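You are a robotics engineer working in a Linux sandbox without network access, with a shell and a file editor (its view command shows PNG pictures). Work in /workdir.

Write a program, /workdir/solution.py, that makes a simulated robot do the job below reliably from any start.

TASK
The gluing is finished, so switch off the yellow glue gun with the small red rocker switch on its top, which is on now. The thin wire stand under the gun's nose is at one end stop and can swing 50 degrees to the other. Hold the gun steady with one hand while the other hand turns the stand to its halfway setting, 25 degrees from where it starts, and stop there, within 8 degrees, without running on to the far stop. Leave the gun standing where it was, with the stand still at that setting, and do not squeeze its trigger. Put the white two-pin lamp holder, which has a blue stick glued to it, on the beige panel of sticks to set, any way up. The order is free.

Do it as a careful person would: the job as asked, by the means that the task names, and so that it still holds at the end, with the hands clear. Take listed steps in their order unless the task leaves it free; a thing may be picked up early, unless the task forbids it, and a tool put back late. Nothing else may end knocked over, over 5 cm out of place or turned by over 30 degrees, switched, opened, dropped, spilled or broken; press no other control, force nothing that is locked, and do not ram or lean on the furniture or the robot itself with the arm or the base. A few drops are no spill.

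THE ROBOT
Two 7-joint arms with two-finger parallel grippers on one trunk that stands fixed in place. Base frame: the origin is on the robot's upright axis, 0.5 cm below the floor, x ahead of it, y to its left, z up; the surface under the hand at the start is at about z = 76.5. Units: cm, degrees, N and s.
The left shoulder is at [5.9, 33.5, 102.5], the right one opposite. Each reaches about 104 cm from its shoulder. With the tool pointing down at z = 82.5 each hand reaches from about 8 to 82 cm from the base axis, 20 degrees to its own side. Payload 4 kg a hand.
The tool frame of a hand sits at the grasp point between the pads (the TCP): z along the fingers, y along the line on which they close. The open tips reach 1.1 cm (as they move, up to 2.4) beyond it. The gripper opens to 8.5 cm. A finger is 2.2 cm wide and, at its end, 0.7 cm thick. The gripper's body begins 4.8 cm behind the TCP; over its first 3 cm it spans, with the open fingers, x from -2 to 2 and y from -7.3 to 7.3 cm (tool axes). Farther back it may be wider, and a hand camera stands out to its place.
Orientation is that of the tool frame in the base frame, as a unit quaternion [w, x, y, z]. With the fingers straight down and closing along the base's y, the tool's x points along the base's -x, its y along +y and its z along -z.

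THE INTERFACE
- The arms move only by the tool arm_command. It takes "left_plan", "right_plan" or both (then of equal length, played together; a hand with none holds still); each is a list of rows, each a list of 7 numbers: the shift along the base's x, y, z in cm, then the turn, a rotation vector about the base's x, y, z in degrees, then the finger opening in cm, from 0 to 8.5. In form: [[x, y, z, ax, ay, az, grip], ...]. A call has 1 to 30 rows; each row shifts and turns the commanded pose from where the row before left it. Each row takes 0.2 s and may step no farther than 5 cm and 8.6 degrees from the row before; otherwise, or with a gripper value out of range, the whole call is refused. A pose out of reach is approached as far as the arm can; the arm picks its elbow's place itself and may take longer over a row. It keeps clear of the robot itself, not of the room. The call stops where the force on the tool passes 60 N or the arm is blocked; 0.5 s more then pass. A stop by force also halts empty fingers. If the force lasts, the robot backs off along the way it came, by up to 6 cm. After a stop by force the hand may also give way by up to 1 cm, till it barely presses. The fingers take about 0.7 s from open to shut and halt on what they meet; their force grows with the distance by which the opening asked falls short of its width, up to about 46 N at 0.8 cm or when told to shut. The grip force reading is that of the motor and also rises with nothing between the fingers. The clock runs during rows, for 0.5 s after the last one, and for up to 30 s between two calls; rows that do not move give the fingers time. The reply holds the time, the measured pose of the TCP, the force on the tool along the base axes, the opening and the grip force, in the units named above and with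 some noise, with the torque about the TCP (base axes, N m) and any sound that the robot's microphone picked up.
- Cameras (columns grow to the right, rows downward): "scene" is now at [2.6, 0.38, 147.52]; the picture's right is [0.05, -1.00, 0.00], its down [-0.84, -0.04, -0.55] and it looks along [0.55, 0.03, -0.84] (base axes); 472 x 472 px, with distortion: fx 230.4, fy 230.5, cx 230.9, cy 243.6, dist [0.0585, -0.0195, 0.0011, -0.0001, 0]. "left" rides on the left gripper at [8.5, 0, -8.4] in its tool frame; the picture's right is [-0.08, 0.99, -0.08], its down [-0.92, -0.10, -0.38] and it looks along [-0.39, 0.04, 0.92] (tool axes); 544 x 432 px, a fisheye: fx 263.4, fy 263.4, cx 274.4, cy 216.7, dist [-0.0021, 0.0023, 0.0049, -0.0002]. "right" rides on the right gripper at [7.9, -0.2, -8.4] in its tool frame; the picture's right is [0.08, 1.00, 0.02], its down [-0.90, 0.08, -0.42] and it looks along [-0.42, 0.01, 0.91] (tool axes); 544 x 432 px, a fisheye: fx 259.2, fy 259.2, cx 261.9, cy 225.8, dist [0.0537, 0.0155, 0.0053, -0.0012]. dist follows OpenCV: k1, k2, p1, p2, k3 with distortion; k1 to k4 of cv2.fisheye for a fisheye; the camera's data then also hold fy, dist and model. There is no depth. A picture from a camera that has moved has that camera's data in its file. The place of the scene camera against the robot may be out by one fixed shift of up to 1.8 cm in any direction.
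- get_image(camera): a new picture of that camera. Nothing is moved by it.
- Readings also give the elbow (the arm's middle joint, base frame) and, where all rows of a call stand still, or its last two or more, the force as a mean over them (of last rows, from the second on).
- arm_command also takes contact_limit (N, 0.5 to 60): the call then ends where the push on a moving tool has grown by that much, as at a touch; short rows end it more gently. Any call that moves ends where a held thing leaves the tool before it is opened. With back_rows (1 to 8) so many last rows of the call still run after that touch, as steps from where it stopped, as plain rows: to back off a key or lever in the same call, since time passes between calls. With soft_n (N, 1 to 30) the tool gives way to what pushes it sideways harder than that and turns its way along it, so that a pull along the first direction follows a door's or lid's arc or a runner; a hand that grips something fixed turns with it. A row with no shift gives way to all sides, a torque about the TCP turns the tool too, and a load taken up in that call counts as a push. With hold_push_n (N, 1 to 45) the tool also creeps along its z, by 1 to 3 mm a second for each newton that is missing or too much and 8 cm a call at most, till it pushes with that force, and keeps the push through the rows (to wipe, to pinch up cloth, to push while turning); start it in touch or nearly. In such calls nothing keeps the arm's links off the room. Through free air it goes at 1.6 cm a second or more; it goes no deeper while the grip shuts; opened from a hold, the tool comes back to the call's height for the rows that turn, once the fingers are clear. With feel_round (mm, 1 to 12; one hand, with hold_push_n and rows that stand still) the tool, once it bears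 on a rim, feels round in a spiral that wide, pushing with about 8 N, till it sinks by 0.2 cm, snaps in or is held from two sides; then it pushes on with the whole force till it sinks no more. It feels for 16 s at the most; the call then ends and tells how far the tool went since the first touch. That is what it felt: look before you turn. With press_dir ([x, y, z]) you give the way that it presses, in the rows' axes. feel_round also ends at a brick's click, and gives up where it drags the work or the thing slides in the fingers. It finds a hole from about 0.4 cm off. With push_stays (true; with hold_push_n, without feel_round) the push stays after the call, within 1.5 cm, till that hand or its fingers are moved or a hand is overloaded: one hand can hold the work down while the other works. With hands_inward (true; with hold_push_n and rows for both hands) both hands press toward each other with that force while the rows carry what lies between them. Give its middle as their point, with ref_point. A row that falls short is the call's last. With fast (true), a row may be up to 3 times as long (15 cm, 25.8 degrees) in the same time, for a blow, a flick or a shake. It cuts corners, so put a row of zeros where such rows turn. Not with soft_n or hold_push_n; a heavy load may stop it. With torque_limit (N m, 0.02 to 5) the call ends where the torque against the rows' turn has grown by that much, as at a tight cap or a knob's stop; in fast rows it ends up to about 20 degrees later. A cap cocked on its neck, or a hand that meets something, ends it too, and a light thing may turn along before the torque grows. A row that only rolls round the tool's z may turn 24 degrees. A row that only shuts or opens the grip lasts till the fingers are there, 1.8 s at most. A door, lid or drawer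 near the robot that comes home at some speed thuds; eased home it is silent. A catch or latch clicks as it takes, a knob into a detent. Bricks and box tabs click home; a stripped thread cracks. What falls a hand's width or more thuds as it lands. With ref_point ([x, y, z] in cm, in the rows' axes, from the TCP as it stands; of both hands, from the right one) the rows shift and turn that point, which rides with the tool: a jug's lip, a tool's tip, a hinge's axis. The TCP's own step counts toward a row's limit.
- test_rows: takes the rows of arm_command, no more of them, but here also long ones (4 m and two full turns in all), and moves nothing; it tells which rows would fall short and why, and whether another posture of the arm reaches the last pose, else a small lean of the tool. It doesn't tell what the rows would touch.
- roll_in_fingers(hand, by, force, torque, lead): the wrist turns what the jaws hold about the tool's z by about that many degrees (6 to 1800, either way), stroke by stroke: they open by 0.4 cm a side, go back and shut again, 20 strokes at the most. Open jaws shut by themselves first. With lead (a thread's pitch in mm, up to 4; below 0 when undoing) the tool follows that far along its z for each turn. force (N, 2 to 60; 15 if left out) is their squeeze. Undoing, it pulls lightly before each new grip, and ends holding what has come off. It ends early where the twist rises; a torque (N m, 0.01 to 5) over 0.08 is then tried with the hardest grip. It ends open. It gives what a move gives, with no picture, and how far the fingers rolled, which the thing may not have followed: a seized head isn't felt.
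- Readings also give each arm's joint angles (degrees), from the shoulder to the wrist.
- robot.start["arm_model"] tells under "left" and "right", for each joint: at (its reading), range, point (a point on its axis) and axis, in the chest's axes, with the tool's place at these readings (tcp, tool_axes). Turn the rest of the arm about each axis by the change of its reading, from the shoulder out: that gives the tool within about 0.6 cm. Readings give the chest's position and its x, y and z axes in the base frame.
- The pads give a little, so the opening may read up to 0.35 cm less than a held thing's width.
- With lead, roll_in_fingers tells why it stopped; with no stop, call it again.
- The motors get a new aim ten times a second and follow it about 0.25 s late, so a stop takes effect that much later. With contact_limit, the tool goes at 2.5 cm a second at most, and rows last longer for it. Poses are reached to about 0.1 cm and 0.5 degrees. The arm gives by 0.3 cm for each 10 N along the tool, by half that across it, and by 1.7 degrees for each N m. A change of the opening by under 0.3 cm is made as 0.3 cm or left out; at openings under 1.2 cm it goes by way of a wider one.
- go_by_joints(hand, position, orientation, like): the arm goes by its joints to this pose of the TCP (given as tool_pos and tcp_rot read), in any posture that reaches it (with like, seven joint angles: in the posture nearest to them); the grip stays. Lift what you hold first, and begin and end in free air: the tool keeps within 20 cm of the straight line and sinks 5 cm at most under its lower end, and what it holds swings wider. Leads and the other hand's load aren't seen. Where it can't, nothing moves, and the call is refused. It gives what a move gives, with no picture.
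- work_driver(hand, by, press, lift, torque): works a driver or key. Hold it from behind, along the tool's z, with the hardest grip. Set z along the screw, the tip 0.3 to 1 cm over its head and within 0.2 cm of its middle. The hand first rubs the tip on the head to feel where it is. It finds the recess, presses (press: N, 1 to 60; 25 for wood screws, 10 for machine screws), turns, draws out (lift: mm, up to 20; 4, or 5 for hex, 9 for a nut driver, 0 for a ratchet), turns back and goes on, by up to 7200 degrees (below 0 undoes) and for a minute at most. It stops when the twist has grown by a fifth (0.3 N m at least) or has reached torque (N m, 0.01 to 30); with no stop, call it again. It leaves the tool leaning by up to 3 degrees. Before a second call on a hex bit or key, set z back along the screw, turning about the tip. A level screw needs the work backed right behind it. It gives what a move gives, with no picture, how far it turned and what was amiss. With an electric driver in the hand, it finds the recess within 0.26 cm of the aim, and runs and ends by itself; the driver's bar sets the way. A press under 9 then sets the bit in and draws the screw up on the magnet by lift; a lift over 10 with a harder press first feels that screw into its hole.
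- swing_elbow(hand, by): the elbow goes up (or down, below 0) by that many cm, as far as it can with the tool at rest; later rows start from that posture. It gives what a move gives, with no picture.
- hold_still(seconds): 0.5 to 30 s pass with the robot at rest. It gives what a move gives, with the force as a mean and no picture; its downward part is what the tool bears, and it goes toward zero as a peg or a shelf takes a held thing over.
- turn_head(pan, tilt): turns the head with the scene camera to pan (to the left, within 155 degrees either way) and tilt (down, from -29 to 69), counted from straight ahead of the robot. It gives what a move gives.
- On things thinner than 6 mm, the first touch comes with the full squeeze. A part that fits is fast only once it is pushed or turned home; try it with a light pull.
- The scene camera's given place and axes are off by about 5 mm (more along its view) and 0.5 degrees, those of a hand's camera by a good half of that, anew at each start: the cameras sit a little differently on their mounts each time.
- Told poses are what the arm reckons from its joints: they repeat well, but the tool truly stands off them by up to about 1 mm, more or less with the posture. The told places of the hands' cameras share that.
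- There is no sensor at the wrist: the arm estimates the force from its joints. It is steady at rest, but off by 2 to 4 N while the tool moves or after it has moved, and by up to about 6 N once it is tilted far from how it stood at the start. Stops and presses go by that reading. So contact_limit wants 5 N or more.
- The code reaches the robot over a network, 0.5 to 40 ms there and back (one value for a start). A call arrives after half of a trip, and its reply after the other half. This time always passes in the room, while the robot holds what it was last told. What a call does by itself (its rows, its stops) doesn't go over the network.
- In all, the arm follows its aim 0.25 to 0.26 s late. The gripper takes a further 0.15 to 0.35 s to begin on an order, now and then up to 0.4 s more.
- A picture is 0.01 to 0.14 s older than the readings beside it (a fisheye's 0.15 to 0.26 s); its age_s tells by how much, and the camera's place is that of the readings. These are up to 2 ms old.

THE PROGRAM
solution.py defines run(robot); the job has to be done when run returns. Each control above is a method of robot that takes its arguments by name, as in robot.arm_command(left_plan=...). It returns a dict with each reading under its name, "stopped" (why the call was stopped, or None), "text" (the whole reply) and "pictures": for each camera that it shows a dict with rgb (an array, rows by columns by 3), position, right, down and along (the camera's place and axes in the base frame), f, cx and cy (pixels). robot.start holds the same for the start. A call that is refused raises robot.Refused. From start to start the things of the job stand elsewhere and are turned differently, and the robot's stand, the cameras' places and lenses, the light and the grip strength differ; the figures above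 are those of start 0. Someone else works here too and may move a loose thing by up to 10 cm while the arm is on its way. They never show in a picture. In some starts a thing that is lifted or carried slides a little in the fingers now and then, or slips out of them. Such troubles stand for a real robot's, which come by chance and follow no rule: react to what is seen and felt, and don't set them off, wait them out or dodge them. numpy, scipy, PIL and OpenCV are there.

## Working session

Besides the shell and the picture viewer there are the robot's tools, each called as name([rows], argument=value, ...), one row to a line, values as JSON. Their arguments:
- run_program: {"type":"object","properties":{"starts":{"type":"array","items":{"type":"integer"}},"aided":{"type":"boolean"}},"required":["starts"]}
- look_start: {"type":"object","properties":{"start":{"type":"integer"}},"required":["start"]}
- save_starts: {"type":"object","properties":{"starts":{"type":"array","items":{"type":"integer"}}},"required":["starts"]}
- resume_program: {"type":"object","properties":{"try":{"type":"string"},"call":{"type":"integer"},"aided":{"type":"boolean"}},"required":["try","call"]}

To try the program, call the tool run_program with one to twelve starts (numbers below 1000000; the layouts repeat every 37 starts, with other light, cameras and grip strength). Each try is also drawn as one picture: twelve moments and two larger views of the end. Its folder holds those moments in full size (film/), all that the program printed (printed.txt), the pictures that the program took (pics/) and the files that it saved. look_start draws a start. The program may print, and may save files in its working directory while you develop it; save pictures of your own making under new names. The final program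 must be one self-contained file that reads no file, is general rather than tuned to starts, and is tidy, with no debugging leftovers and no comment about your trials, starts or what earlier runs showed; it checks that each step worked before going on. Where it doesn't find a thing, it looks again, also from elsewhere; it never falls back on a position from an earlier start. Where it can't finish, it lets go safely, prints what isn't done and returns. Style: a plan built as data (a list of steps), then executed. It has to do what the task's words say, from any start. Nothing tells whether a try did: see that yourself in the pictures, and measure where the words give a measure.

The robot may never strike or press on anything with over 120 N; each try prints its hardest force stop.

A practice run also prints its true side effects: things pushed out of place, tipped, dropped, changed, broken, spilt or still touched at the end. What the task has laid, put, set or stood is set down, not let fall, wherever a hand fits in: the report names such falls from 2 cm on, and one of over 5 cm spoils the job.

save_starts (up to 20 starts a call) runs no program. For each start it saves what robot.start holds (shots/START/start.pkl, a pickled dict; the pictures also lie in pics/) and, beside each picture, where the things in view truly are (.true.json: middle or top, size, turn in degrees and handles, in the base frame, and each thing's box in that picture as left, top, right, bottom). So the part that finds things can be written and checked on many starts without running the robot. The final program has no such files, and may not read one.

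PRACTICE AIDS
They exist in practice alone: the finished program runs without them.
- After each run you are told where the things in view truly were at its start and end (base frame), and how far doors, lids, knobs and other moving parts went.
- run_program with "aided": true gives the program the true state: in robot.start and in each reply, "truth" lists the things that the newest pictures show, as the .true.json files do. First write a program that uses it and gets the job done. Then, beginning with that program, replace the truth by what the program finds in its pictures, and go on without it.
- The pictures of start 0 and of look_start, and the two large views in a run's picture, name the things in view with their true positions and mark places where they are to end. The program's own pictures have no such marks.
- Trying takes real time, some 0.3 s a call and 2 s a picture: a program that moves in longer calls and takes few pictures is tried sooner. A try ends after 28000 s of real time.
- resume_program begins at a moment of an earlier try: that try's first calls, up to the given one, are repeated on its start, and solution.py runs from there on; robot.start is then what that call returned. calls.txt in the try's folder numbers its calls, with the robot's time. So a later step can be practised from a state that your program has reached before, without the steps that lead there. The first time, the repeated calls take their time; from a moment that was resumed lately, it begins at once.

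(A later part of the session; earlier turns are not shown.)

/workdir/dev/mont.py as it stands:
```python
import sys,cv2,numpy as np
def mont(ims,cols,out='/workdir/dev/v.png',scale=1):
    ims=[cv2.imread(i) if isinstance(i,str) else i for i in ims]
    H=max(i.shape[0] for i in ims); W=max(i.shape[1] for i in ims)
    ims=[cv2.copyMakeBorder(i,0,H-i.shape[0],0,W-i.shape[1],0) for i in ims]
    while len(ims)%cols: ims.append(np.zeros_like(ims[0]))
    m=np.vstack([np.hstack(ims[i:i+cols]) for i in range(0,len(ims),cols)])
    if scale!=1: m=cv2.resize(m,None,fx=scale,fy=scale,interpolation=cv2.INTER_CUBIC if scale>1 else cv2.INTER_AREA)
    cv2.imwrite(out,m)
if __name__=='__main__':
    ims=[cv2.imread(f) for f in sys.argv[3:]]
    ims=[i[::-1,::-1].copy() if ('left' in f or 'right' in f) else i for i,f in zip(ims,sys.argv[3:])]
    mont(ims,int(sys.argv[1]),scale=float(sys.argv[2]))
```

```bash
cd /workdir/dev && cat src/50_things.py src/55_stand.py
```

```text
# ------------------------------------------------------------------------------------ finding things

@dataclass(eq=False)
class Thing:
    name: str
    outlines: dict      # colour layer -> the parts that show in it
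    marks: list         # (colour layer, weight, points); a weight below zero marks where the colour is not
    rests: list         # its poses on a table at height zero, but for the heading
    bulk: np.ndarray    # balls that fill it, for keeping clear
    sure: float         # the likeness from which it counts as found
    slack: tuple = (1, 1, 0.15, 2, 2, 10)  # how far it may be off a pose at rest, in place and turn


def resting(balls, up):
    axes = axes_along(up, X).T
    return Pose(Z * np.max(balls[:, 3] - balls[:, :3] @ axes[2]), axes)


def all_round(*points):
    return np.vstack([np.array(points) @ turn(Z * angle) for angle in range(0, 360, 90)])


# The gun's frame: the origin is the stand's pivot, x runs toward the handle and z is up.
PIVOT_HEIGHT = 4.05
ROCKER = Pose((5.7, 0, 8.17), turn(-Y * 30))
GUN_BARREL = mirrored([(-2.8, 0.05, 1.11, 1.09), (-1.54, 0.11, 2.37, 1.23), (-0.04, 0.68, 0.58, 0.71),
                       (1.55, 0.13, 4.35, 1.35), (3.16, 0, 2.41, 1.29), (5.27, 0.06, 6.32, 1.39),
                       (9.78, 0.68, 9.02, 0.68), (10.79, 0.95, 7.28, 0.45)])
GUN_HANDLE = mirrored([(6.27, 0.1, 6.47, 1.08), (9.25, 0.84, 5.46, 0.46), (15.25, 0, -3.61, 0.73),
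                       (16.36, 0.07, -1.98, 1.31)])
GUN_NOZZLE = np.array([(-3.7, 0, 0.35, 0.78), (-4.7, 0, -0.22, 0.4)])
GUN_ROCKER = ROCKER.carry(mirrored([(-0.68, 0.33, 0.2, 0.18), (0.62, 0.33, 0.15, 0.18)]))
GUN = Thing(
    "glue gun",
    {"yellow": [GUN_BARREL, GUN_HANDLE], "red": [GUN_NOZZLE, GUN_ROCKER]},
    [("yellow", 0.5, np.linspace((-2, 0, 1.5), (10, 0, 8), 7)),
     ("yellow", 0.3, np.linspace((10.5, 0, 3.5), (15.5, 0, -2.5), 4)),
     ("red", 0.2, np.array([(-4.4, 0, 0), (5.6, 0, 8.35)]))],
    [Pose(Z * PIVOT_HEIGHT)],
    np.vstack([string_of_balls(*each) for each in (
        ((-5.2, 0, -0.6, 0.4), (-2.5, 0, 1.2, 1.3), 4), ((-1.5, 0, 2.3, 1.3), (9.5, 0, 8.3, 1.5), 10),
        ((0, 0, 1.2, 1.5), (10, 0, 7.2, 1.5), 9), ((9.5, 0, 4.5, 1.7), (16, 0, -2.5, 1.7), 8),
        ((11, 0, 8.8, 0.6), (14.5, 0, 10.7, 0.6), 5), ((6, 0, 2.3, 1), (9.2, 0, -1.1, 0.8), 4))]),
    sure=0.84)

# The holder's frame: the origin is the middle of its base, x runs along the stick and z along the pins.
HOLDER_BODY = np.array([(*turn(Z * angle) @ (radius, 0, height), 0.3) for angle in range(0, 360, 30)
                        for radius, height in ((1.35, 0.3), (1.35, 1.9), (1.1, 3.5))])
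HOLDER_STICK = np.array([(x, 2.1 + side * y, 2.8, 0.1) for side in (-1, 1)
                         for x, y in ((5.5, 0.5), (-3.9, 0.5), (-4.2, 0.4), (-4.38, 0.15))])
HOLDER_PINS = [string_of_balls((0.8 * side, -0.2 * side, 4.1, 0.22), (0.8 * side, -0.2 * side, 5.28, 0.22), 2)
               for side in (-1, 1)]
HOLDER_BALLS = np.vstack([HOLDER_BODY, HOLDER_STICK, *HOLDER_PINS])
STICK_BULK = np.vstack([string_of_balls((-4.3, y, 2.8, 0.3), (5.4, y, 2.8, 0.3), 14) for y in (1.8, 2.4)])
HOLDER = Thing(
    "lamp holder",
    {"blue": [HOLDER_STICK], "brass": HOLDER_PINS},
    [("blue", 0.45, np.array([(x, 2.1, 2.8) for x in (-4.1, -3.1, -2.1, 2.2, 3.2, 4.2, 5.2)])),
     ("brass", 0.25, np.array([(0.8, -0.2, 4.7), (-0.8, 0.2, 4.7)])),
     ("white", 0.3, np.array([(1, 0, 0.8), (-1, 0, 0.8), (0, -1, 0.8), (0, -1, 2.8)])),
     ("blue", -0.15, np.array([(-5.2, 2.1, 2.8), (6.3, 2.1, 2.8)])),
     ("brass", -0.25, np.array([(2.2, -0.5, 4.7), (-2.2, 0.5, 4.7), (0, -1.6, 4.7)]))],
    [resting(HOLDER_BALLS, up) for up in ((0, 0, 1), (-0.51, 0.85, -0.07), (0.65, 0.75, -0.07),
                                          (0, -0.93, 0.36), (0, -0.72, -0.69))],
    np.vstack([HOLDER_BODY, *HOLDER_PINS, STICK_BULK]),
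    sure=0.86)

# The panel's frame: the origin is the middle of its top.
PANEL_THICKNESS = 0.4
PANEL = Thing(
    "panel of sticks",
    {"beige": [mirrored(mirrored([(5, 5, -0.1, 0.1)]), 0)]},
    [("beige", 1, all_round((4.1, 0, 0), (4.1, 2.2, 0), (4.1, -2.2, 0), (4.1, 4.1, 0))),
     ("beige", -1, all_round((6.7, -2, 0), (6.7, 2, 0)))],
    [Pose(Z * PANEL_THICKNESS)],
    NO_BALLS,
    sure=0.65,
    slack=(1, 1, 0.01, 0.1, 0.1, 10))


def evidence(views, layer, points):
    """How much of a colour the views show at some points."""
    total, count = 0, 0.05
    for view in views:
        pixels = view.project(points)
        seen = sample(view.usable, pixels)
        total = total + seen * sample(cv2.dilate(getattr(view, layer), disc(2)), pixels)
        count = count + seen
    return total / np.maximum(count, min(len(views), 2))


def likely_poses(thing, views, area, table):
    """Tries every place and heading in an area, and gives the best two for each way of resting."""
    step, margin = 0.5, 36
    wider = [(low - margin * step, high + margin * step) for low, high in area]
    places = floor_plan(wider, step, table)
    inner = places[margin:-margin, margin:-margin]
    sheets = {}

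    def score(pose):
        total = np.zeros(inner.shape[:2])
        for layer, weight, points in thing.marks:
            for i, j, level in np.round(pose(points) / step).astype(int):
                if (layer, level) not in sheets:
                    sheets[layer, level] = evidence(views, layer, places + Z * level * step)
                total += weight / len(points) * sheets[layer, level][margin + i:i - margin, margin + j:j - margin]
        return total

    for rest in thing.rests:
        poses = [Pose(axes=turn(Z * heading)) @ rest for heading in range(0, 360, 6)]
        scores = np.array([score(pose) for pose in poses])
        for _ in range(2):
            k, i, j = np.unravel_index(scores.argmax(), scores.shape)
            yield poses[k].shifted(inner[i, j])
            scores[np.arange(k - 8, k + 9) % len(poses), max(i - 6, 0):i + 7, max(j - 6, 0):j + 7] = -1


def fit(thing, views, guess, slack=(0.5, 0.5, 0.5, 4, 4, 4)):
    """Moves a pose till the thing's outline lies on that in the views. Slack: how far it is likely to be off."""
    sights = {}
    for layer in thing.outlines:
        found = [np.hstack(np.broadcast_arrays(view.place, view.rays(view.outline(layer)))) for view in views]
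        sights[layer] = np.vstack(found)

    def posed(change):
        return guess @ Pose(change[:3] @ guess.axes, turn(change[3:] @ guess.axes))

    def misses(change, layer, lines):
        back = posed(change).inverse()
        return miss_distance(thing.outlines[layer], back(lines[:, :3]), lines[:, 3:] @ back.axes.T)

    def misfit(change):
        off = np.concatenate([misses(change, *each) for each in near.items()]) * 3 / gate
        return np.r_[np.sign(off) * np.sqrt(np.log1p(off ** 2)), 1.5 * change / slack]

    change = np.zeros(6)
    for gate in (1.2, 0.5, 0.3):
        sights = {layer: lines[abs(misses(change, layer, lines)) < 2.5] for layer, lines in sights.items()}
        near = {layer: lines[abs(misses(change, layer, lines)) < gate] for layer, lines in sights.items()}
        near = {layer: lines[::1 + len(lines) // 300] for layer, lines in near.items()}
        change = least_squares(misfit, change, slopes(misfit, [0.02] * 3 + [0.2] * 3), x_scale=slack, max_nfev=10).x
    return posed(change)


def likeness(thing, views, pose):
    """How well the views bear a pose out, up to 1."""
    return sum(weight * evidence(views, layer, pose(points)).mean() for layer, weight, points in thing.marks)


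def borne_out(thing, views, pose):
    """Whether a thing is at a pose, as far as the hands let the views show it."""
    in_sight = sum(weight * evidence(views, "usable", pose(points)).mean() for _, weight, points in thing.marks
                   if weight > 0)
    return likeness(thing, views, pose) >= 0.7 * in_sight


def sightings(thing, views, area, table):
    """Where a thing may be in an area: (likeness, pose), the likeliest first."""
    poses = [fit(thing, views, guess, thing.slack) for guess in likely_poses(thing, views, area, table)]
    return sorted(((likeness(thing, views, pose), pose) for pose in poses), key=lambda each: -each[0])


def stand_wire(angle):
    """Points along the stand's leg on the robot's side and along its foot bar, in the gun's frame."""
    foot = (-0.3, -3.45, -3.95)
    return np.vstack([np.linspace((0, -1.8, 0), foot, 40), np.linspace(foot, (-0.3, 0, -3.95), 35)]) @ turn(Y * angle)


def stand_angle(view, gun):
    """The stand's angle from its upright stop, or None if the view does not show the wire."""
    angles = np.arange(-12, 60, 0.25)
    points = np.array([stand_wire(angle)[10::2] for angle in angles])
    eye = gun.inverse()(view.place)
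    free = miss_distance([GUN_BARREL], eye, unit(points.reshape(-1, 3) - eye)).reshape(len(angles), -1) > 0.25
    pixels = view.project(gun(points))
    seen = free * sample(view.usable, pixels)
    scores = ndimage.gaussian_filter1d((seen * sample(view.wire, pixels)).sum(1) / (seen.sum(1) + 2), 2)
    return angles[scores.argmax()] if scores.max() > 0.25 else None
```

```bash
cd /workdir/dev && cat src/60_arms.py src/70_bench.py
```

```text
# ------------------------------------------------------------------------------------------ the arms

def row_between(start, end):
    return np.r_[end.place - start.place, turn_between(start.axes, end.axes)]


class Arms:
    """The robot's controls, in terms of poses."""

    def __init__(self, robot):
        self.robot = robot
        self.reading = robot.start
        self.opening = dict.fromkeys(HANDS, FULLY_OPEN)
        self.faults = dict.fromkeys(HANDS, Pose())

    def tool(self, hand):
        axes = Rotation.from_quat(np.roll(self.reading[f"{hand}_tcp_rot"], -1)).as_matrix()
        return Pose(self.reading[f"{hand}_tool_pos"], axes)

    def width(self, hand):
        return self.reading[f"{hand}_gripper_width"]

    def other_hand(self, hand):
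        other, = set(HANDS) - {hand}
        return self.tool(other).carry(hand_balls(self.width(other)))

    def play(self, hand, rows, **limits):
        """Plays rows of shifts and turns; tells whether they ran to their end."""
        rows = [[*map(float, row), float(self.opening[hand])] for row in rows]
        for first in range(0, len(rows), 30):
            self.reading = self.robot.arm_command(**{f"{hand}_plan": rows[first:first + 30]}, **limits)
            if self.reading["stopped"]:
                return False
        return True

    def rows_along(self, hand, route, step):
        rows = []
        for start, end in zip([self.tool(hand), *route], route):
            distance, angle = start.gap(end)
            count = 1 + int(max(distance / step, angle / min(8, 4 * step)))
            rows += [row_between(start, end) / count] * count
        return rows

    def reaches(self, hand, route):
        rows = [[*map(float, row_between(start, end)), FULLY_OPEN] for start, end in zip([self.tool(hand), *route], route)]
        return "fall short" not in self.robot.test_rows(**{f"{hand}_plan": rows})["text"]

    def is_at(self, hand, pose):
        distance, angle = self.tool(hand).gap(pose)
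        return distance < 0.6 and angle < 4

    def move(self, hand, *route, step=4):
        for left_to_go in (route, route[-1:]):
            if not self.play(hand, self.rows_along(hand, left_to_go, step)):
                raise Trouble(f"the {hand} hand was stopped: {self.reading['stopped']}")
            if self.is_at(hand, route[-1]):
                return
        raise Trouble(f"the {hand} hand fell short")

    def approach(self, hand, goal):
        """Closes in on a thing, ready to stop at a touch."""
        if self.touches(hand, goal, 8) and self.touches(hand, goal, 8) or not self.is_at(hand, goal):
            raise Trouble(f"the {hand} hand met something on its way")

    def touches(self, hand, goal, force, step=0.5):
        """Feels its way toward a pose; tells whether it met something."""
        return not self.play(hand, self.rows_along(hand, [goal], step), contact_limit=force)

    def grip(self, hand, opening):
        if opening != self.opening[hand]:
            self.opening[hand] = opening
            self.play(hand, np.zeros((2, 6)))
        return self.width(hand)

    def loosen(self, hand, opening):
        """Opens shut fingers, by a crack first."""
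        if self.opening[hand] < opening:
            self.grip(hand, min(opening, self.width(hand) + 0.6))
            self.grip(hand, opening)

    def take_posture(self, hand, pose, joints):
        orientation = np.roll(Rotation.from_matrix(pose.axes).as_quat(), 1)
        self.reading = self.robot.go_by_joints(hand=hand, position=pose.place.tolist(),
                                               orientation=orientation.tolist(), like=joints)

    def look(self, hand):
        self.reading = self.robot.hold_still(seconds=0.5)
        picture = self.robot.get_image(camera=hand)["pictures"][hand]
        return View(picture, hand, self.tool(hand), self.width(hand), self.other_hand(hand)).correct(self.faults[hand])


# ------------------------------------------------------------------------------ moving among the things

OVER_EVERYTHING = 31        # a height of the TCP that clears all that stands on the table
LOOKING = axes_along(slanted(-20, 35), X)
STANCES = [(-12, 11, 16), (-13, -8, 16), (-7, 1, 11)]


def in_reach(hand, pose):
    return WRIST_REACH[0] < length(pose.backed(WRIST_TO_TCP).place - SHOULDERS[hand]) < WRIST_REACH[1]


def drawn_in(hand, pose):
    """The pose, brought level toward the shoulder as far as it is out of reach."""
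    arm = pose.backed(WRIST_TO_TCP).place - SHOULDERS[hand]
    excess = length(arm[:2]) - np.sqrt(max(0, (WRIST_REACH[1] - 0.1) ** 2 - arm[2] ** 2))
    return pose.shifted(-max(0, excess) * unit(arm * [1, 1, 0]))


class Bench:
    """The arms, what is known of the table, and how far the work has come."""

    def __init__(self, robot):
        self.arms = Arms(robot)
        self.table = None
        self.heights = None
        self.distances = None
        self.overview = []
        self.poses = {}
        self.way_out = dict.fromkeys(HANDS, ())
        self.attempt = 0
        self.holder_in_hand = None
        self.gun_in_hand = None
        self.gun_upright = None
        self.stand = 0
        self.switched_off = False

    def note(self, thing, pose):
        """Keeps a thing's pose; from now on its own shape stands for it, not its blur in the map."""
        self.poses[thing] = pose
        shadow = pose.carry(thing.bulk) * [1, 1, 0, 1]
        top = np.max(pose(thing.bulk[:, :3])[:, 2] - self.table, initial=0)
        blur = gaps(floor_plan(WORK_AREA, 1, 0), 0, shadow) < 1.5 + 0.45 * top
        self.heights[blur & (self.heights < 1.5 * top + 3)] = 0
        self.distances = distance_to_obstacles(self.heights)

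    def crowding(self, hand, route, opening, load=NO_BALLS):
        """For the places along a route: 0 with ample room, 1 or more where the hand would touch something."""
        balls = np.vstack([hand_balls(opening), load])
        places, radii = swept(balls, route), balls[:, 3]
        wrists = swept(np.array([(0, 0, -WRIST_TO_TCP, 0)]), route)
        forearm = wrists + np.array([[7], [14], [21]]) * (unit(SHOULDERS[hand] - wrists) + 0.15 * Z)
        places, radii = np.hstack([places, forearm]), np.r_[radii, [4.5] * 3]
        corner = (WORK_AREA[0][0], WORK_AREA[1][0], self.table)
        mapped = ndimage.map_coordinates(self.distances, np.moveaxis(places - corner, -1, 0), order=1, cval=99)
        known = np.vstack([NO_BALLS, *(pose.carry(thing.bulk) for thing, pose in self.poses.items())])
        shares = [(mapped - radii) / 3,
                  (gaps(places, radii, self.arms.other_hand(hand)[::2]) - 1.5) / 3,
                  gaps(places, radii, known) / (0.4 + 0.5 * radii),
                  (places[..., 2] - radii - self.table) / 0.5]
        return np.maximum(0, 1 - np.min(shares, axis=(0, 2))) ** 2

    def choose(self, hand, options, opening, load=NO_BALLS):
        """The best of some options (dislike, route): in reach, with room, and liked."""
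        options = [option for option in options if all(in_reach(hand, pose) for pose in option[1][1:])]
        allowed = max(1, 1.1 * self.crowding(hand, [self.arms.tool(hand)], opening, load).max())
        queue = [(dislike, False, number) for number, (dislike, _) in enumerate(options)]
        heapq.heapify(queue)
        while queue:
            dislike, weighed, number = heapq.heappop(queue)
            route = options[number][1]
            if not weighed:
                crowding = self.crowding(hand, route, opening, load)
                if crowding.max() < allowed:
                    heapq.heappush(queue, (dislike + 10 * (crowding.max() + crowding.mean()), True, number))
            elif self.arms.reaches(hand, route):
                return route
        raise Trouble(f"the {hand} hand has no free way within its reach")

    def travel(self, hand, goal):
        """Goes to a pose, over whatever is in between."""
        start = self.arms.tool(hand)

        def raised(pose, height):
            return drawn_in(hand, pose.shifted(Z * max(0, self.table + height - pose.place[2])))

        options = [(0, [start, goal])] + [(height / 40, [start, raised(start, height), raised(goal, height), goal])
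                                          for height in (14, 20, 25, OVER_EVERYTHING)]
        self.arms.move(hand, *self.choose(hand, options, self.arms.opening[hand])[1:])

    def withdraw(self, hand):
        route, self.way_out[hand] = self.way_out[hand], ()
        if route:
            self.arms.move(hand, *route, step=1.5)

    def look_at(self, target, stances=STANCES):
        """Views of a place by the left hand's camera."""
        views = []
        for stance in stances:
            poses = [(length(shift) / 8, Pose(target + stance + shift, LOOKING))
                     for shift in product(range(-24, 13, 3), (-5, 0, 5), range(0, 19, 3))]
            pose, = self.choose("left", [(dislike, [pose]) for dislike, pose in poses if in_reach("left", pose)],
                                self.arms.opening["left"])
            self.travel("left", pose)
            views.append(self.arms.look("left"))
        return views

    def seen_near(self, thing, views, place, sure=None):
        """Looks for a thing round a place and notes it; tells whether it is there."""
        score, pose = sightings(thing, views, [(middle - 13, middle + 13) for middle in place[:2]], self.table)[0]
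        found = score >= (sure or thing.sure)
        if found:
            self.note(thing, pose)
        return found

    def find(self, thing):
        """Looks closely at the likeliest places in the overview, one after the other."""
        tried = []
        for _, guess in sightings(thing, self.overview, WORK_AREA, self.table):
            if all(length(guess.place - place) > 9 for place in tried):
                tried.append(guess.place)
                if self.seen_near(thing, self.look_at(guess(thing.bulk[:, :3].mean(0))), guess.place):
                    return
        raise Trouble(f"the {thing.name} is not to be seen")

    def confirm(self, thing, *views):
        if not borne_out(thing, views, self.poses[thing]):
            raise Trouble(f"the {thing.name} is no longer where it was")
```

```bash
cd /workdir/dev && cat src/80_steps.py src/90_plan.py
```

```text
# ----------------------------------------------------------------------------------------- the steps

def overlooking(hand, x, y, z, heading, tilt):
    return Pose((x, y, z), axes_along(slanted(heading, tilt), X if hand == "left" else -Y))


# Where each hand looks over the table from. It waits at the last of these.
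LOOKOUTS = {"right": [overlooking("right", *each) for each in (
                (38, -16, 112, 55, 30), (70, -18, 110, 65, 25), (55, -42, 112, 65, 35))],
            "left": [overlooking("left", *each) for each in (
                (34, 20, 112, -10, 28), (46, 0, 112, -15, 25), (68, 2, 110, -20, 28), (72, 24, 110, -20, 25),
                (50, 38, 112, -25, 30))]}
POSTURES = {"left": [0, 20, 0, 80, 0, 60, 0], "right": [0, 20, 0, 80, 0, 60, -90]}


def raise_hands(bench):
    for hand in HANDS:
        tool = bench.arms.tool(hand)
        bench.arms.move(hand, Pose([*tool.place[:2], 114], tool.axes))
    for hand, lookouts in LOOKOUTS.items():
        bench.arms.take_posture(hand, lookouts[-1], POSTURES[hand])


def look_over_table(bench):
    aside = turn(Z * 110 * bench.attempt) @ X * 3 * min(bench.attempt, 1)
    bench.overview = []
    for hand, lookouts in LOOKOUTS.items():
        bench.arms.grip(hand, FULLY_OPEN)
        for lookout in lookouts:
            bench.arms.take_posture(hand, lookout.shifted(aside), POSTURES[hand])
            bench.overview.append(bench.arms.look(hand))
    if bench.table is None:
        bench.table, bench.arms.faults = calibrate(bench.overview)
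    bench.poses = {}
    bench.heights = obstacle_heights(bench.overview, bench.table)
    bench.distances = distance_to_obstacles(bench.heights)
    for thing in (GUN, PANEL):
        score, pose = sightings(thing, bench.overview, WORK_AREA, bench.table)[0]
        if score > 0.85 * thing.sure:
            bench.note(thing, pose)


def clear_hands(bench):
    for hand in HANDS:
        bench.withdraw(hand)
        bench.travel(hand, LOOKOUTS[hand][-1])


# The lamp holder

CARRYING_HEIGHT = 3.5
HOLDER_MIDDLE = (0.3, 0.5, 2.3)
PANEL_UNDER_HAND = 0.22     # the likeness that is left to the panel while the hand hides much of it


def find_holder(bench):
    if PANEL not in bench.poses:
        raise Trouble(f"the {PANEL.name} is not to be seen")
    bench.find(HOLDER)


def holder_grasps(holder):
    """Ways to take the holder from above, across its round body and clear of its stick."""
    axis = holder.axes[:, 2]
    upright = axis[2] > 0.9
    across = holder.axes[:, 0] if upright else unit(np.cross(axis, Z))
    spot = holder((0, -0.3, 1.9) if upright else (0, 0, 0.9))
    slants = [(0, 0), *product(range(0, 360, 30), (6, 12, 18, 24, 32))]
    for (heading, tilt), side, depth in product(slants, (-1, 1), (1.3, 1.6, 1.9)):
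        down = slanted(heading, tilt)
        grasp = Pose(spot, axes_along(down, np.cross(side * across, down))).backed(depth)
        fingers = grasp.carry(gripper_balls(3.3))
        if gaps(fingers[:, :3], fingers[:, 3], holder.carry(STICK_BULK)).min() > 0.1:
            twist = 1 - grasp.axes[:, 0] @ unit([1, -0.5, 0])
            yield tilt / 12 + twist + 1.5 * depth, [grasp.backed(8), grasp.backed(8), grasp]


def pick_up_holder(bench):
    arms, holder = bench.arms, bench.poses[HOLDER]
    above, *_, grasp = bench.choose("left", holder_grasps(holder), 5.5)
    arms.grip("left", 5.5)
    bench.travel("left", above)
    bench.confirm(HOLDER, arms.look("left"))
    bench.way_out["left"] = [above]
    arms.approach("left", grasp)
    arms.grip("left", 3.9)
    if not 2.3 < arms.grip("left", 0) < 4:
        raise Trouble("the lamp holder is not between the fingers")
    bench.holder_in_hand = arms.tool("left").inverse() @ bench.poses.pop(HOLDER)
    arms.move("left", drawn_in("left", grasp.shifted(Z * CARRYING_HEIGHT)), step=1)
    check_holder_held(bench)


def check_holder_held(bench):
    if bench.arms.width("left") < 1.5:
        raise Trouble("the lamp holder has slipped out")


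def ways_to_panel(start, middle, goal):
    """Routes that bring a point that rides with the tool over a goal: straight, round things or over them."""
    detours = (0, 5, -5, 10, -10, 16, -16, 24, -24)
    for twist, rise in product((0, 35, -35, 70, -70), (0, 3, 10, 23)):
        end = start.turned(Z * twist, middle).shifted((goal - middle) * [1, 1, 0])
        aside = np.cross(Z, unit(end.place - start.place + 0.01 * X))
        for shares in ((0.08, 0.5), (0.25, 0.6), (0.45, 0.9)):
            corners = [start.toward(end, share) for share in shares]
            for first, second in product(detours, detours):
                if abs(first - second) <= 16:
                    way = [start, corners[0].shifted(aside * first), corners[1].shifted(aside * second), end]
                    dislike = abs(twist) / 150 + (abs(first) + abs(second)) / 50 + rise / 4
                    yield dislike, [start, *(drawn_in("left", pose.shifted(Z * rise)) for pose in way), end]


def carry_holder(bench):
    arms, load = bench.arms, bench.holder_in_hand.carry(HOLDER.bulk)
    for _ in range(4):
        start, panel = arms.tool("left"), bench.poses[PANEL]
        ways = ways_to_panel(start, (start @ bench.holder_in_hand)(HOLDER_MIDDLE), panel.place)
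        arms.move("left", *bench.choose("left", ways, 3.3, load)[1:], step=2.5)
        check_holder_held(bench)
        if not bench.seen_near(PANEL, [arms.look(hand) for hand in HANDS], panel.place, PANEL_UNDER_HAND):
            break
        if length(bench.poses[PANEL].place - panel.place) < 1.5:
            return
    raise Trouble(f"the {PANEL.name} is no longer where it was")


def set_down_holder(bench):
    arms = bench.arms
    check_holder_held(bench)
    tool = arms.tool("left")
    balls = (tool @ bench.holder_in_hand).carry(HOLDER_BALLS)
    height = np.min(balls[:, 2] - balls[:, 3]) - bench.table
    arms.touches("left", tool.shifted(-Z * (height + 0.2)), 6, step=0.25)
    check_holder_held(bench)
    release_holder(bench)


def release_holder(bench):
    arms = bench.arms
    arms.loosen("left", 5.5)
    bench.holder_in_hand = None
    bench.way_out["left"] = [arms.tool("left").backed(9)]
    bench.withdraw("left")


def holder_on_panel(bench):
    return HOLDER in bench.poses and all(abs((bench.poses[PANEL].inverse() @ bench.poses[HOLDER])(HOLDER_MIDDLE)[:2]) < 3)


def check_holder(bench):
    place = bench.poses[PANEL].place
    views = bench.look_at(place + Z * 2.5)
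    if not all(bench.seen_near(thing, views, place) for thing in (PANEL, HOLDER)) or not holder_on_panel(bench):
        raise Trouble("the lamp holder is not to be seen well inside the panel's edges")


# The glue gun

HANDLE_SPOT = np.array([13.5, 0, 0])
HANDLE_DIRECTION = unit([0.68, 0, -0.74])
BUTT = np.array([15, 0, -PIVOT_HEIGHT])
GUN_MIDDLE = (3, 0, 4)
NOSE_LIFT = 0.6     # the stand's foot sticks to the table while it bears the nose
HALFWAY = 25
SETTLING = 1        # the stand folds this much further as it takes the weight again


def find_gun(bench):
    bench.find(GUN)


def handle_grasps(gun):
    """Ways to take the handle from behind, with the fingertips short of the trigger."""
    for tilt, lean in product((38, 32, 44), np.arange(0, 30, 1.5)):
        square = Pose(HANDLE_SPOT, axes_along(slanted(180, tilt), X)).backed(0.7)
        grasp = gun @ square.turned(HANDLE_DIRECTION * lean, HANDLE_SPOT)
        behind = gun @ square.turned(HANDLE_DIRECTION * (lean + 5), HANDLE_SPOT).backed(10)
        yield abs(tilt - 38) / 4 + lean / 3, [behind, behind, grasp]


def stand_height(angle):
    return -stand_wire(angle)[-1, 2]


def tipped(gun, rise):
    """The gun tipped about the butt of its handle, so that the stand's pivot rises by that much."""
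    return gun @ Pose().turned(Y * np.degrees(rise / BUTT[0]), BUTT)


def read_stand(bench, views):
    angles = [angle for view in views if (angle := stand_angle(view, bench.poses[GUN])) is not None]
    if not angles:
        raise Trouble("the wire stand is not to be seen")
    bench.stand = np.median(angles)


def held_gun(bench):
    """The gun's pose, going by the hand that holds it."""
    if bench.arms.width("right") < 2.2:
        raise Trouble("the glue gun has slipped out")
    bench.poses[GUN] = bench.arms.tool("right") @ bench.gun_in_hand
    return bench.poses[GUN]


def measure_held_gun(bench):
    views = bench.look_at(held_gun(bench)(GUN_MIDDLE))
    bench.poses[GUN] = fit(GUN, views, held_gun(bench))
    bench.confirm(GUN, *views)
    bench.gun_in_hand = bench.arms.tool("right").inverse() @ bench.poses[GUN]
    read_stand(bench, views)


def hold_gun(bench):
    arms = bench.arms
    behind, *_, grasp = bench.choose("right", handle_grasps(bench.poses[GUN]), 6.5)
    arms.grip("left", 0)
    arms.grip("right", 6.5)
    bench.travel("right", behind)
    bench.confirm(GUN, arms.look("left"))
    bench.way_out["right"] = [behind]
    arms.approach("right", grasp)
    bench.confirm(GUN, arms.look("left"))
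    arms.grip("right", 3.8)
    if not 2.4 < arms.grip("right", 0) < 3.7:
        raise Trouble("the handle is not between the fingers")
    bench.gun_in_hand = arms.tool("right").inverse() @ bench.poses[GUN]
    measure_held_gun(bench)
    bench.gun_upright = tipped(held_gun(bench), stand_height(0) - stand_height(bench.stand))


def tip_gun(bench, rise):
    bench.arms.move("right", tipped(bench.gun_upright, rise) @ bench.gun_in_hand.inverse(), step=0.12)
    held_gun(bench)


def fingertip_at(axes, tip_point, place):
    """The pose that brings a point of the shut fingers' end face to a place."""
    return Pose(place - axes @ (*tip_point, tip_reach(0)), axes)


def rocker_glow(view, gun):
    """How bright the rocker is against the barrel in front of it; it is lit while on."""
    spots = lattice((-0.3, 0, -2, 2), (-0.15, 0, 0.15), (0.2,))[:, :, 0]
    red = sample(view.colour[..., 0], view.project((gun @ ROCKER)(spots)))
    return np.median(red[:2]) / np.median(red[2:])


def rocker_presses(rocker):
    """Ways to bring the shut fingers over the rocker's raised end, sloping as the rocker does when it is off."""
    for lean in range(5, 46, 5):
        axes = rocker.axes @ turn(-Y * 8) @ axes_along(slanted(90, lean), Y)
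        ready = fingertip_at(axes, (-1.1, 0), rocker((-0.55, -0.15, 1.3)))
        yield abs(lean - 25) / 15, [ready.backed(6), ready.backed(6), ready]


def switched_off(bench):
    return bench.switched_off


def switch_off(bench):
    arms = bench.arms
    for force in (16, 22, 32, 44):
        rocker = held_gun(bench) @ ROCKER
        above, *_, ready = bench.choose("left", rocker_presses(rocker), 0)
        bench.travel("left", above)
        bench.way_out["left"] = [ready, above]
        lit = rocker_glow(arms.look("left"), held_gun(bench))
        arms.approach("left", ready)
        arms.touches("left", ready.shifted(-rocker.axes[:, 2] * (1 + force / 6)), force, step=0.2)
        clicked = "click" in arms.reading["text"]
        bench.withdraw("left")
        dimmed = rocker_glow(arms.look("left"), held_gun(bench)) < 0.88 * lit
        if clicked or dimmed:
            bench.switched_off = True
            return
        measure_held_gun(bench)
    raise Trouble("the rocker does not tip over")


def touching_shift(tool, angle, way):
    """How far along the gun the shut fingers, going that way, meet the stand when it is at an angle."""
    shifts = way * np.arange(-5, 5, 0.02)
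    wire = tool.inverse()(stand_wire(angle) - shifts[:, None, None] * X)
    inside = (abs(wire[..., :2]) < (1.2, PAD_THICKNESS + 0.2)).all(2) & (wire[..., 2] < tip_reach(0) + 0.1)
    return shifts[inside.any(1).argmax()]


def stand_approaches(gun, angle, way):
    """Ways to set the shut fingers beside the stand's leg and sweep it to halfway."""
    for heading, tilt in product(range(10, 121, 10), range(14, 57, 6)):
        tool = fingertip_at(axes_along(slanted(heading, tilt), Z), (0, way * PAD_THICKNESS), (0, -2.75, -3.15))
        ready = gun @ tool.shifted(X * (touching_shift(tool, angle, way) - 1.1 * way))
        end = gun @ tool.shifted(X * touching_shift(tool, HALFWAY, way))
        above = ready.backed(2.5).shifted(Z * 2)
        yield abs(heading - 75 + 15 * way) / 30 + abs(tilt - 38) / 12, [above, above, ready, end]


def push_stand(bench, goal, way, give):
    """One stroke toward an angle, longer by what the arms give. Tells by how much more they gave."""
    arms, gun = bench.arms, held_gun(bench)
    above, *_, ready, _ = bench.choose("left", stand_approaches(gun, bench.stand, way), 0)
    tool = gun.inverse() @ ready
    bench.travel("left", above)
    bench.way_out["left"] = [above]
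    arms.approach("left", ready)
    bench.way_out["left"] = [ready, above]
    arms.touches("left", held_gun(bench) @ tool.shifted(X * (touching_shift(tool, goal, way) + way * give)), 15, step=0.2)
    bench.withdraw("left")
    measure_held_gun(bench)
    return way * (touching_shift(tool, goal, way) - touching_shift(tool, bench.stand, way))


def turn_stand(bench):
    """Pushes the stand toward halfway in shrinking strokes, with a look after each."""
    tip_gun(bench, NOSE_LIFT)
    measure_held_gun(bench)
    give = {1: 0.1, -1: 0.1}
    for _ in range(10):
        to_go = HALFWAY - SETTLING - bench.stand
        if abs(to_go) <= 2.5:
            return
        way = 1 if to_go > 0 else -1
        tip_gun(bench, NOSE_LIFT)
        shortfall = push_stand(bench, bench.stand + to_go * (1 if abs(to_go) < 9 else 0.75), way, give[way])
        give[way] += np.clip(0.8 * shortfall, -0.4, 0.3)
    if abs(bench.stand - HALFWAY) > 5:
        raise Trouble(f"the stand stays at {bench.stand:.0f} degrees")


def release_gun(bench):
    if bench.gun_upright and bench.arms.width("right") > 2.2:
        tip_gun(bench, stand_height(bench.stand) - stand_height(0))
    bench.gun_upright = None
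    bench.arms.loosen("right", 6.5)
    bench.withdraw("right")


def check_gun(bench):
    views = bench.look_at(bench.poses[GUN](GUN_MIDDLE))
    if not bench.seen_near(GUN, views, bench.poses[GUN].place):
        raise Trouble("the glue gun is not to be seen standing")
    read_stand(bench, views)
    if abs(bench.stand - HALFWAY) > 6:
        raise Trouble(f"the stand has gone to {bench.stand:.0f} degrees")


def let_go(bench):
    """Sets down whatever is held and takes the hands away."""
    if bench.holder_in_hand:
        (set_down_holder if bench.arms.width("left") > 1.5 else release_holder)(bench)
    elif bench.arms.width("left") > 0.1:
        bench.arms.loosen("left", 5.5)
    bench.withdraw("left")
    release_gun(bench)
    if bench.distances is not None:
        clear_hands(bench)


# ------------------------------------------------------------------------------------------ the plan

@dataclass
class Step:
    name: str
    action: Callable
    attempts: int = 0           # above zero: after trouble the work starts over from here, that often in all
    unless: Callable = None     # tells when the step has nothing left to do


PLAN = [
    Step("raise the hands", raise_hands, attempts=2),

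    Step("look for the lamp holder and the panel", look_over_table, attempts=7),
    Step("look closely at the lamp holder", find_holder),
    Step("pick up the lamp holder", pick_up_holder, unless=holder_on_panel),
    Step("carry the lamp holder over the panel", carry_holder, unless=holder_on_panel),
    Step("set the lamp holder down on the panel", set_down_holder, unless=holder_on_panel),
    Step("check that the lamp holder lies on the panel", check_holder),

    Step("look for the glue gun", look_over_table, attempts=4),
    Step("look closely at the glue gun", find_gun),
    Step("hold the glue gun by its handle", hold_gun),
    Step("switch the glue gun off", switch_off, unless=switched_off),
    Step("turn the stand halfway", turn_stand),
    Step("let go of the glue gun", release_gun),
    Step("check that the gun stands with its stand halfway", check_gun),

    Step("take the hands away", clear_hands, attempts=2),
]


def stages(plan):
    starts = [number for number, step in enumerate(plan) if step.attempts]
    return [plan[start:end] for start, end in zip(starts, starts[1:] + [None])]


def run(robot):
    bench = Bench(robot)

    def succeeds(step):
        try:
            if not (step.unless and step.unless(bench)):
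                step.action(bench)
        except (Trouble, robot.Refused) as trouble:
            print(f"Could not {step.name}: {trouble}.")
            return False
        return True

    undone = []
    for stage in stages(PLAN):
        for bench.attempt in range(stage[0].attempts):
            left_over = list(dropwhile(succeeds, stage))
            succeeds(Step("let go safely", let_go))
            if not left_over:
                break
        undone += left_over
    print("Not done: " + "; ".join(step.name for step in undone) + "." if undone else "All done.")
```

```bash
cd /workdir/dev && cat rec.py inj.py h.py ed.py brief.py
```

```text
# ---- DEV RECORDER
import pickle as _pk
_SH=[]
np.set_printoptions(precision=2,suppress=True,linewidth=170)
def _look(self,hand):
    self.reading=self.robot.hold_still(seconds=0.5)
    r=self.robot.get_image(camera=hand); T=self.tool(hand)
    r['pose']=(T.place,T.axes); r['w']=self.width(hand); r['reading']={k:v for k,v in self.reading.items() if k not in('pictures','truth','text')}; r['other']=self.other_hand(hand); _SH.append(r)
    v=View(r['pictures'][hand],hand,T,r['w'],r['other']).correct(self.faults[hand]); v.truth=r.get('truth',[]); v.n=len(_SH)-1
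    return v
Arms.look=_look
def _tr(name):
    return next((t for r in _SH[::-1] for t in r.get('truth',[]) if t['name']==name),None)
import time as _time
_LOG=open('log.txt','w')
def _log(*a): print(*a,file=_LOG,flush=True)
def _wrap(step):
    f=step.action
    def g(b):
        t=_time.process_time(); _log('==',step.name,'t',b.arms.reading['t'],'shot',len(_SH),'call',_N[0])
        try: f(b)
        except Exception as e: _log('!!',repr(e)); raise
        finally: _log('   cpu %.1f'%(_time.process_time()-t),'w',b.arms.width('left'),b.arms.width('right'),*[np.round(b.arms.reading[h+'_joint angles']).astype(int) for h in HANDS])
        if f.__name__=='look_over_table': np.save('heights%d.npy'%len(_SH),b.heights); _log('   table',b.table)
    step.action=g
for _s in PLAN: _wrap(_s)
_sight=sightings
def sightings(thing,views,area,table):
    r=_sight(thing,views,area,table); _log('   sight',thing.name,np.array([s for s,p in r[:4]]),r[0][1].place,'up',r[0][1].axes[2]); return r
_rs=read_stand
def read_stand(b,views):
    g=b.poses[GUN]; t=_tr('wire stand'); _log('   stand',[None if (a:=stand_angle(v,g)) is None else float(a) for v in views],t and t['now'],t and g.place-t['pivot']); _rs(b,views)
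_gl=rocker_glow
def rocker_glow(v,g):
    a=_gl(v,g); _log('   glow',a); return a
_bo=borne_out
def borne_out(thing,views,p):
    _log('   confirm',thing.name,'%.2f of %.2f'%(likeness(thing,views,p),sum(w*evidence(views,'usable',p(q)).mean() for _,w,q in thing.marks if w>0))); return _bo(thing,views,p)
_ch=Bench.choose
def _choose(s,hand,options,opening,load=NO_BALLS):
    import sys
    options=list(options); r=_ch(s,hand,options,opening,load); who=sys._getframe(1).f_code.co_name
    d=next(d for d,q in options if q is r); c=s.crowding(hand,r,opening,load).max(); z=r[-1].axes[:,2]
    if who not in('travel','look_at') or c>.1: _log('   choose',who,'dislike %.2f crowd %.2f'%(d,c),r[-1].place,'hd %.0f tilt %.0f'%(np.degrees(np.arctan2(z[1],z[0])),np.degrees(np.arccos(-z[2]))),'top %.1f'%(max(p.place[2] for p in r)-s.table))
    return r
Bench.choose=_choose
_N=[0]
class _Spy:
    def __init__(s,r): s._r=r; s.start=r.start; s.Refused=r.Refused
    def __getattr__(s,n):
        def f(**k):
            r=getattr(s._r,n)(**k); _N[0]+=1
            heard=[l for l in r['text'].split('\n') if 'heard' in l]
            if r.get('stopped') or heard or 'fall short' in r['text']: _log('   call',_N[0],n,str(r.get('stopped'))[:70],heard,r['text'][:110] if n=='test_rows' else (r.get('left_contact_force'),r.get('right_contact_force')))
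            return r
        return f
_run=run
def run(robot):
    try: _run(_Spy(robot))
    finally: _pk.dump(_SH,open('shots.pkl','wb'))

# ---- DEV: lays the holder on its side once, mislocates the panel once, overshoots the stand once
_once=set()
def _first(k):
    new=k not in _once; _once.add(k); return new
_step={s.name.split()[0]:s for s in PLAN}
_carry=_step['carry'].action
def _bad_carry(b):
    R=np.random.default_rng(int(abs(b.arms.robot.start['left_tool_pos'][0])*100))
    if _first('drop'):
        a=b.arms; P=b.poses[PANEL]; t=a.tool('left'); goal=P.place+unit((t.place-P.place)*[1,1,0])*R.uniform(3,11)
        a.move('left',*b.choose('left',ways_to_panel(t,(t@b.holder_in_hand)(HOLDER_MIDDLE),goal),3.3,b.holder_in_hand.carry(HOLDER.bulk))[1:])
        t=a.tool('left'); a.play('left',a.rows_along('left',[t.turned(t.axes[:,1]*R.choice([-38,-30,35,42])+t.axes[:,0]*R.uniform(-15,15),t.place).shifted(Z*R.uniform(0,2))],4))
        a.opening['left']=6; a.play('left',np.zeros((2,6))); b.holder_in_hand=None; a.move('left',a.tool('left').shifted(Z*8),t.shifted(Z*10))
        raise Trouble('dev drop')
    if _first('panel'): b.poses[PANEL]=b.poses[PANEL].shifted(turn(Z*R.uniform(0,360))@X*R.uniform(4,10))
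    _carry(b)
_step['carry'].action=_bad_carry
_push=push_stand
def push_stand(b,goal,way,give):
    return _push(b,38 if _first('stand') else goal,way,give)
"""dev harness: loads src/*.py into this namespace, plus saved runs"""
import glob,pickle,sys,time
for _f in sorted(glob.glob('/workdir/dev/src/*.py')): exec(compile(open(_f).read(),_f,'exec'))
from mont import mont
np.set_printoptions(precision=2,suppress=True,linewidth=170)
def tr(v,name):
    return next((t for t in v.truth if t['name']==name),None)
def tr_any(V,name):
    return next((t for v in V for t in v.truth if t['name']==name),None)
class VL(list): pass
def load(run):
    n=9 if run<'010' else 8
    import os
    S=pickle.load(open(f'/workdir/runs/{run}/shots.pkl','rb')); V=VL()
    for r in S:
        if not r.get('pose'): continue
        (h,pic),=r['pictures'].items(); v=View(pic,h,Pose(*r['pose']),r.get('w',0),r.get('other',np.zeros((0,4)))); v.truth=r.get('truth',[]); V.append(v)
    if run in('006_start2','008_start2'): run='007_start2'
    c=f'/workdir/dev/cal_{run}.pkl'
    if not os.path.exists(c):
        t,F=calibrate(V[:n]); pickle.dump((t,{h:(f.place,f.axes) for h,f in F.items()}),open(c,'wb'))
    V.table,F=pickle.load(open(c,'rb')); V.faults={h:Pose(*f) for h,f in F.items()}
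    for v in V: v.correct(V.faults[v.hand])
    return V
def err(P,T,pt=(0,0,0)): return np.r_[T.inverse()(P(pt))-pt,turn_between(T.axes,P.axes)@T.axes]
def true_gun(v):
    V=v if isinstance(v,list) else [v]
    g=tr_any(V,'glue gun'); st=tr_any(V,'wire stand'); sw=tr_any(V,'glue gun switch')
    y=-unit(st['axis']); x=unit(np.cross(y,Z)); G=np.column_stack([x,y,np.cross(x,y)])@turn(Y*(30-g['tilt']))
    O=[np.array(st['pivot']),g['centre']-G@[6.45,0,-.2]]+([sw['pivot']-G@[5.7,0,8.17]] if sw else [])
    return Pose(np.mean(O,0),G)
OLD=[r.split('/')[-1] for r in sorted(glob.glob('/workdir/runs/00[79]_*'))]; RUNS=['010_start%d'%s for s in(2,3,13,16,21,26,35)]
def bgr(v): return np.clip(v.colour[:,:,::-1]*200,0,255).astype(np.uint8).copy()
def true_holder(V):
    l=tr_any(V,'lamp holder'); p=np.array(l['centre'])-turn(Z*(l['yaw']-180))@[0,.5,0]; p[2]=l['centre'][2]-2.75
    return Pose(p,turn(Z*(l['yaw']-166.2)))
def ortho(v,pose,xr,yr,res,layer=None):
    g=lattice(np.arange(yr[1],yr[0],-1/res),np.arange(xr[0],xr[1],1/res),[0])[:,:,0][...,[1,0,2]]
    uv=v.project(pose(g)).astype(np.float32)
    return cv2.remap(bgr(v) if layer is None else layer,uv[...,0],uv[...,1],cv2.INTER_CUBIC)
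def overlay(v,thing,pose,half=13,size=400,mid=(0,0,0)):
    p=pose(mid); c=v.project(p); s=260*half/length(v.place-p); k=size/2/s
    M=np.array([[k,0,size/2-c[0]*k],[0,k,size/2-c[1]*k]])
    im=cv2.warpAffine(bgr(v),M,(size,size),flags=cv2.INTER_CUBIC)
    g=(lattice(np.arange(0,size,2),np.arange(0,size,2))[...,::-1].reshape(-1,2)+.5-M[:,2])/k
    B=pose.inverse()
    for l,parts in thing.outlines.items():
        m=cv2.resize(miss_distance(parts,B(v.place),v.rays(g)@B.axes.T).reshape(size//2,-1),(size,size))
        cv2.drawContours(im,cv2.findContours((m<0).astype(np.uint8),1,1)[0],-1,(0,255,0),1)
    return im
def sub(f,a,b):
    s=open(f).read(); assert s.count(a)==1,(f,a,s.count(a)); open(f,'w').write(s.replace(a,b))
def between(f,a,b,new):
    s=open(f).read(); i=s.index(a); j=s.index(b,i); open(f,'w').write(s[:i]+new+s[j:])
import sys,glob,re
for d in sorted(glob.glob(f'/workdir/runs/{sys.argv[1]}*'),key=lambda d:int(d.split('start')[1])):
    L=open(d+'/log.txt').read().split('\n'); o=[]; step=''
    for l in L:
        if l.startswith('=='): step=l
        elif l.startswith('!!'): o.append('!!'+l[11:-2]+'@'+re.sub('.* shot','shot',step))
        elif 'sight lamp' in l or ('sight panel' in l and 'look for' not in step): o.append(l.split()[1][0].upper()+'/'.join(re.search(r'\[(.*?)\]',l)[1].split()[:2 if 'lamp' in l else 1]).replace('0.','.'))
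        elif 'choose' in l:
            w=l.split()
            if float(w[5])>.15 or w[1]=='carry_holder': o.append(f'{w[1][:6]}(d{w[3]} c{w[5]} top{w[-1]})')
        elif 'glow' in l: o.append('g%.2f'%float(l.split()[1]))
        elif 'stand [' in l:
            m=re.search(r'\[(.*?)\] (\S+)',l); o.append('s'+m[1].replace(' ','').replace('.0','')+'='+m[2])
        elif 'call' in l and 'test_rows' not in l: o.append('click' if 'click' in l else 'thud' if 'thud' in l else 'stop')
        elif 'test_rows' in l: o.append('short')
        elif 'confirm' in l:
            w=l.split(); r=float(w[-3])/max(float(w[-1]),.01)
            if r<.9 or float(w[-1])<.5: o.append(f'conf{w[-3]}/{w[-1]}')
    print(d.split('/')[-1],' '.join(o))
```

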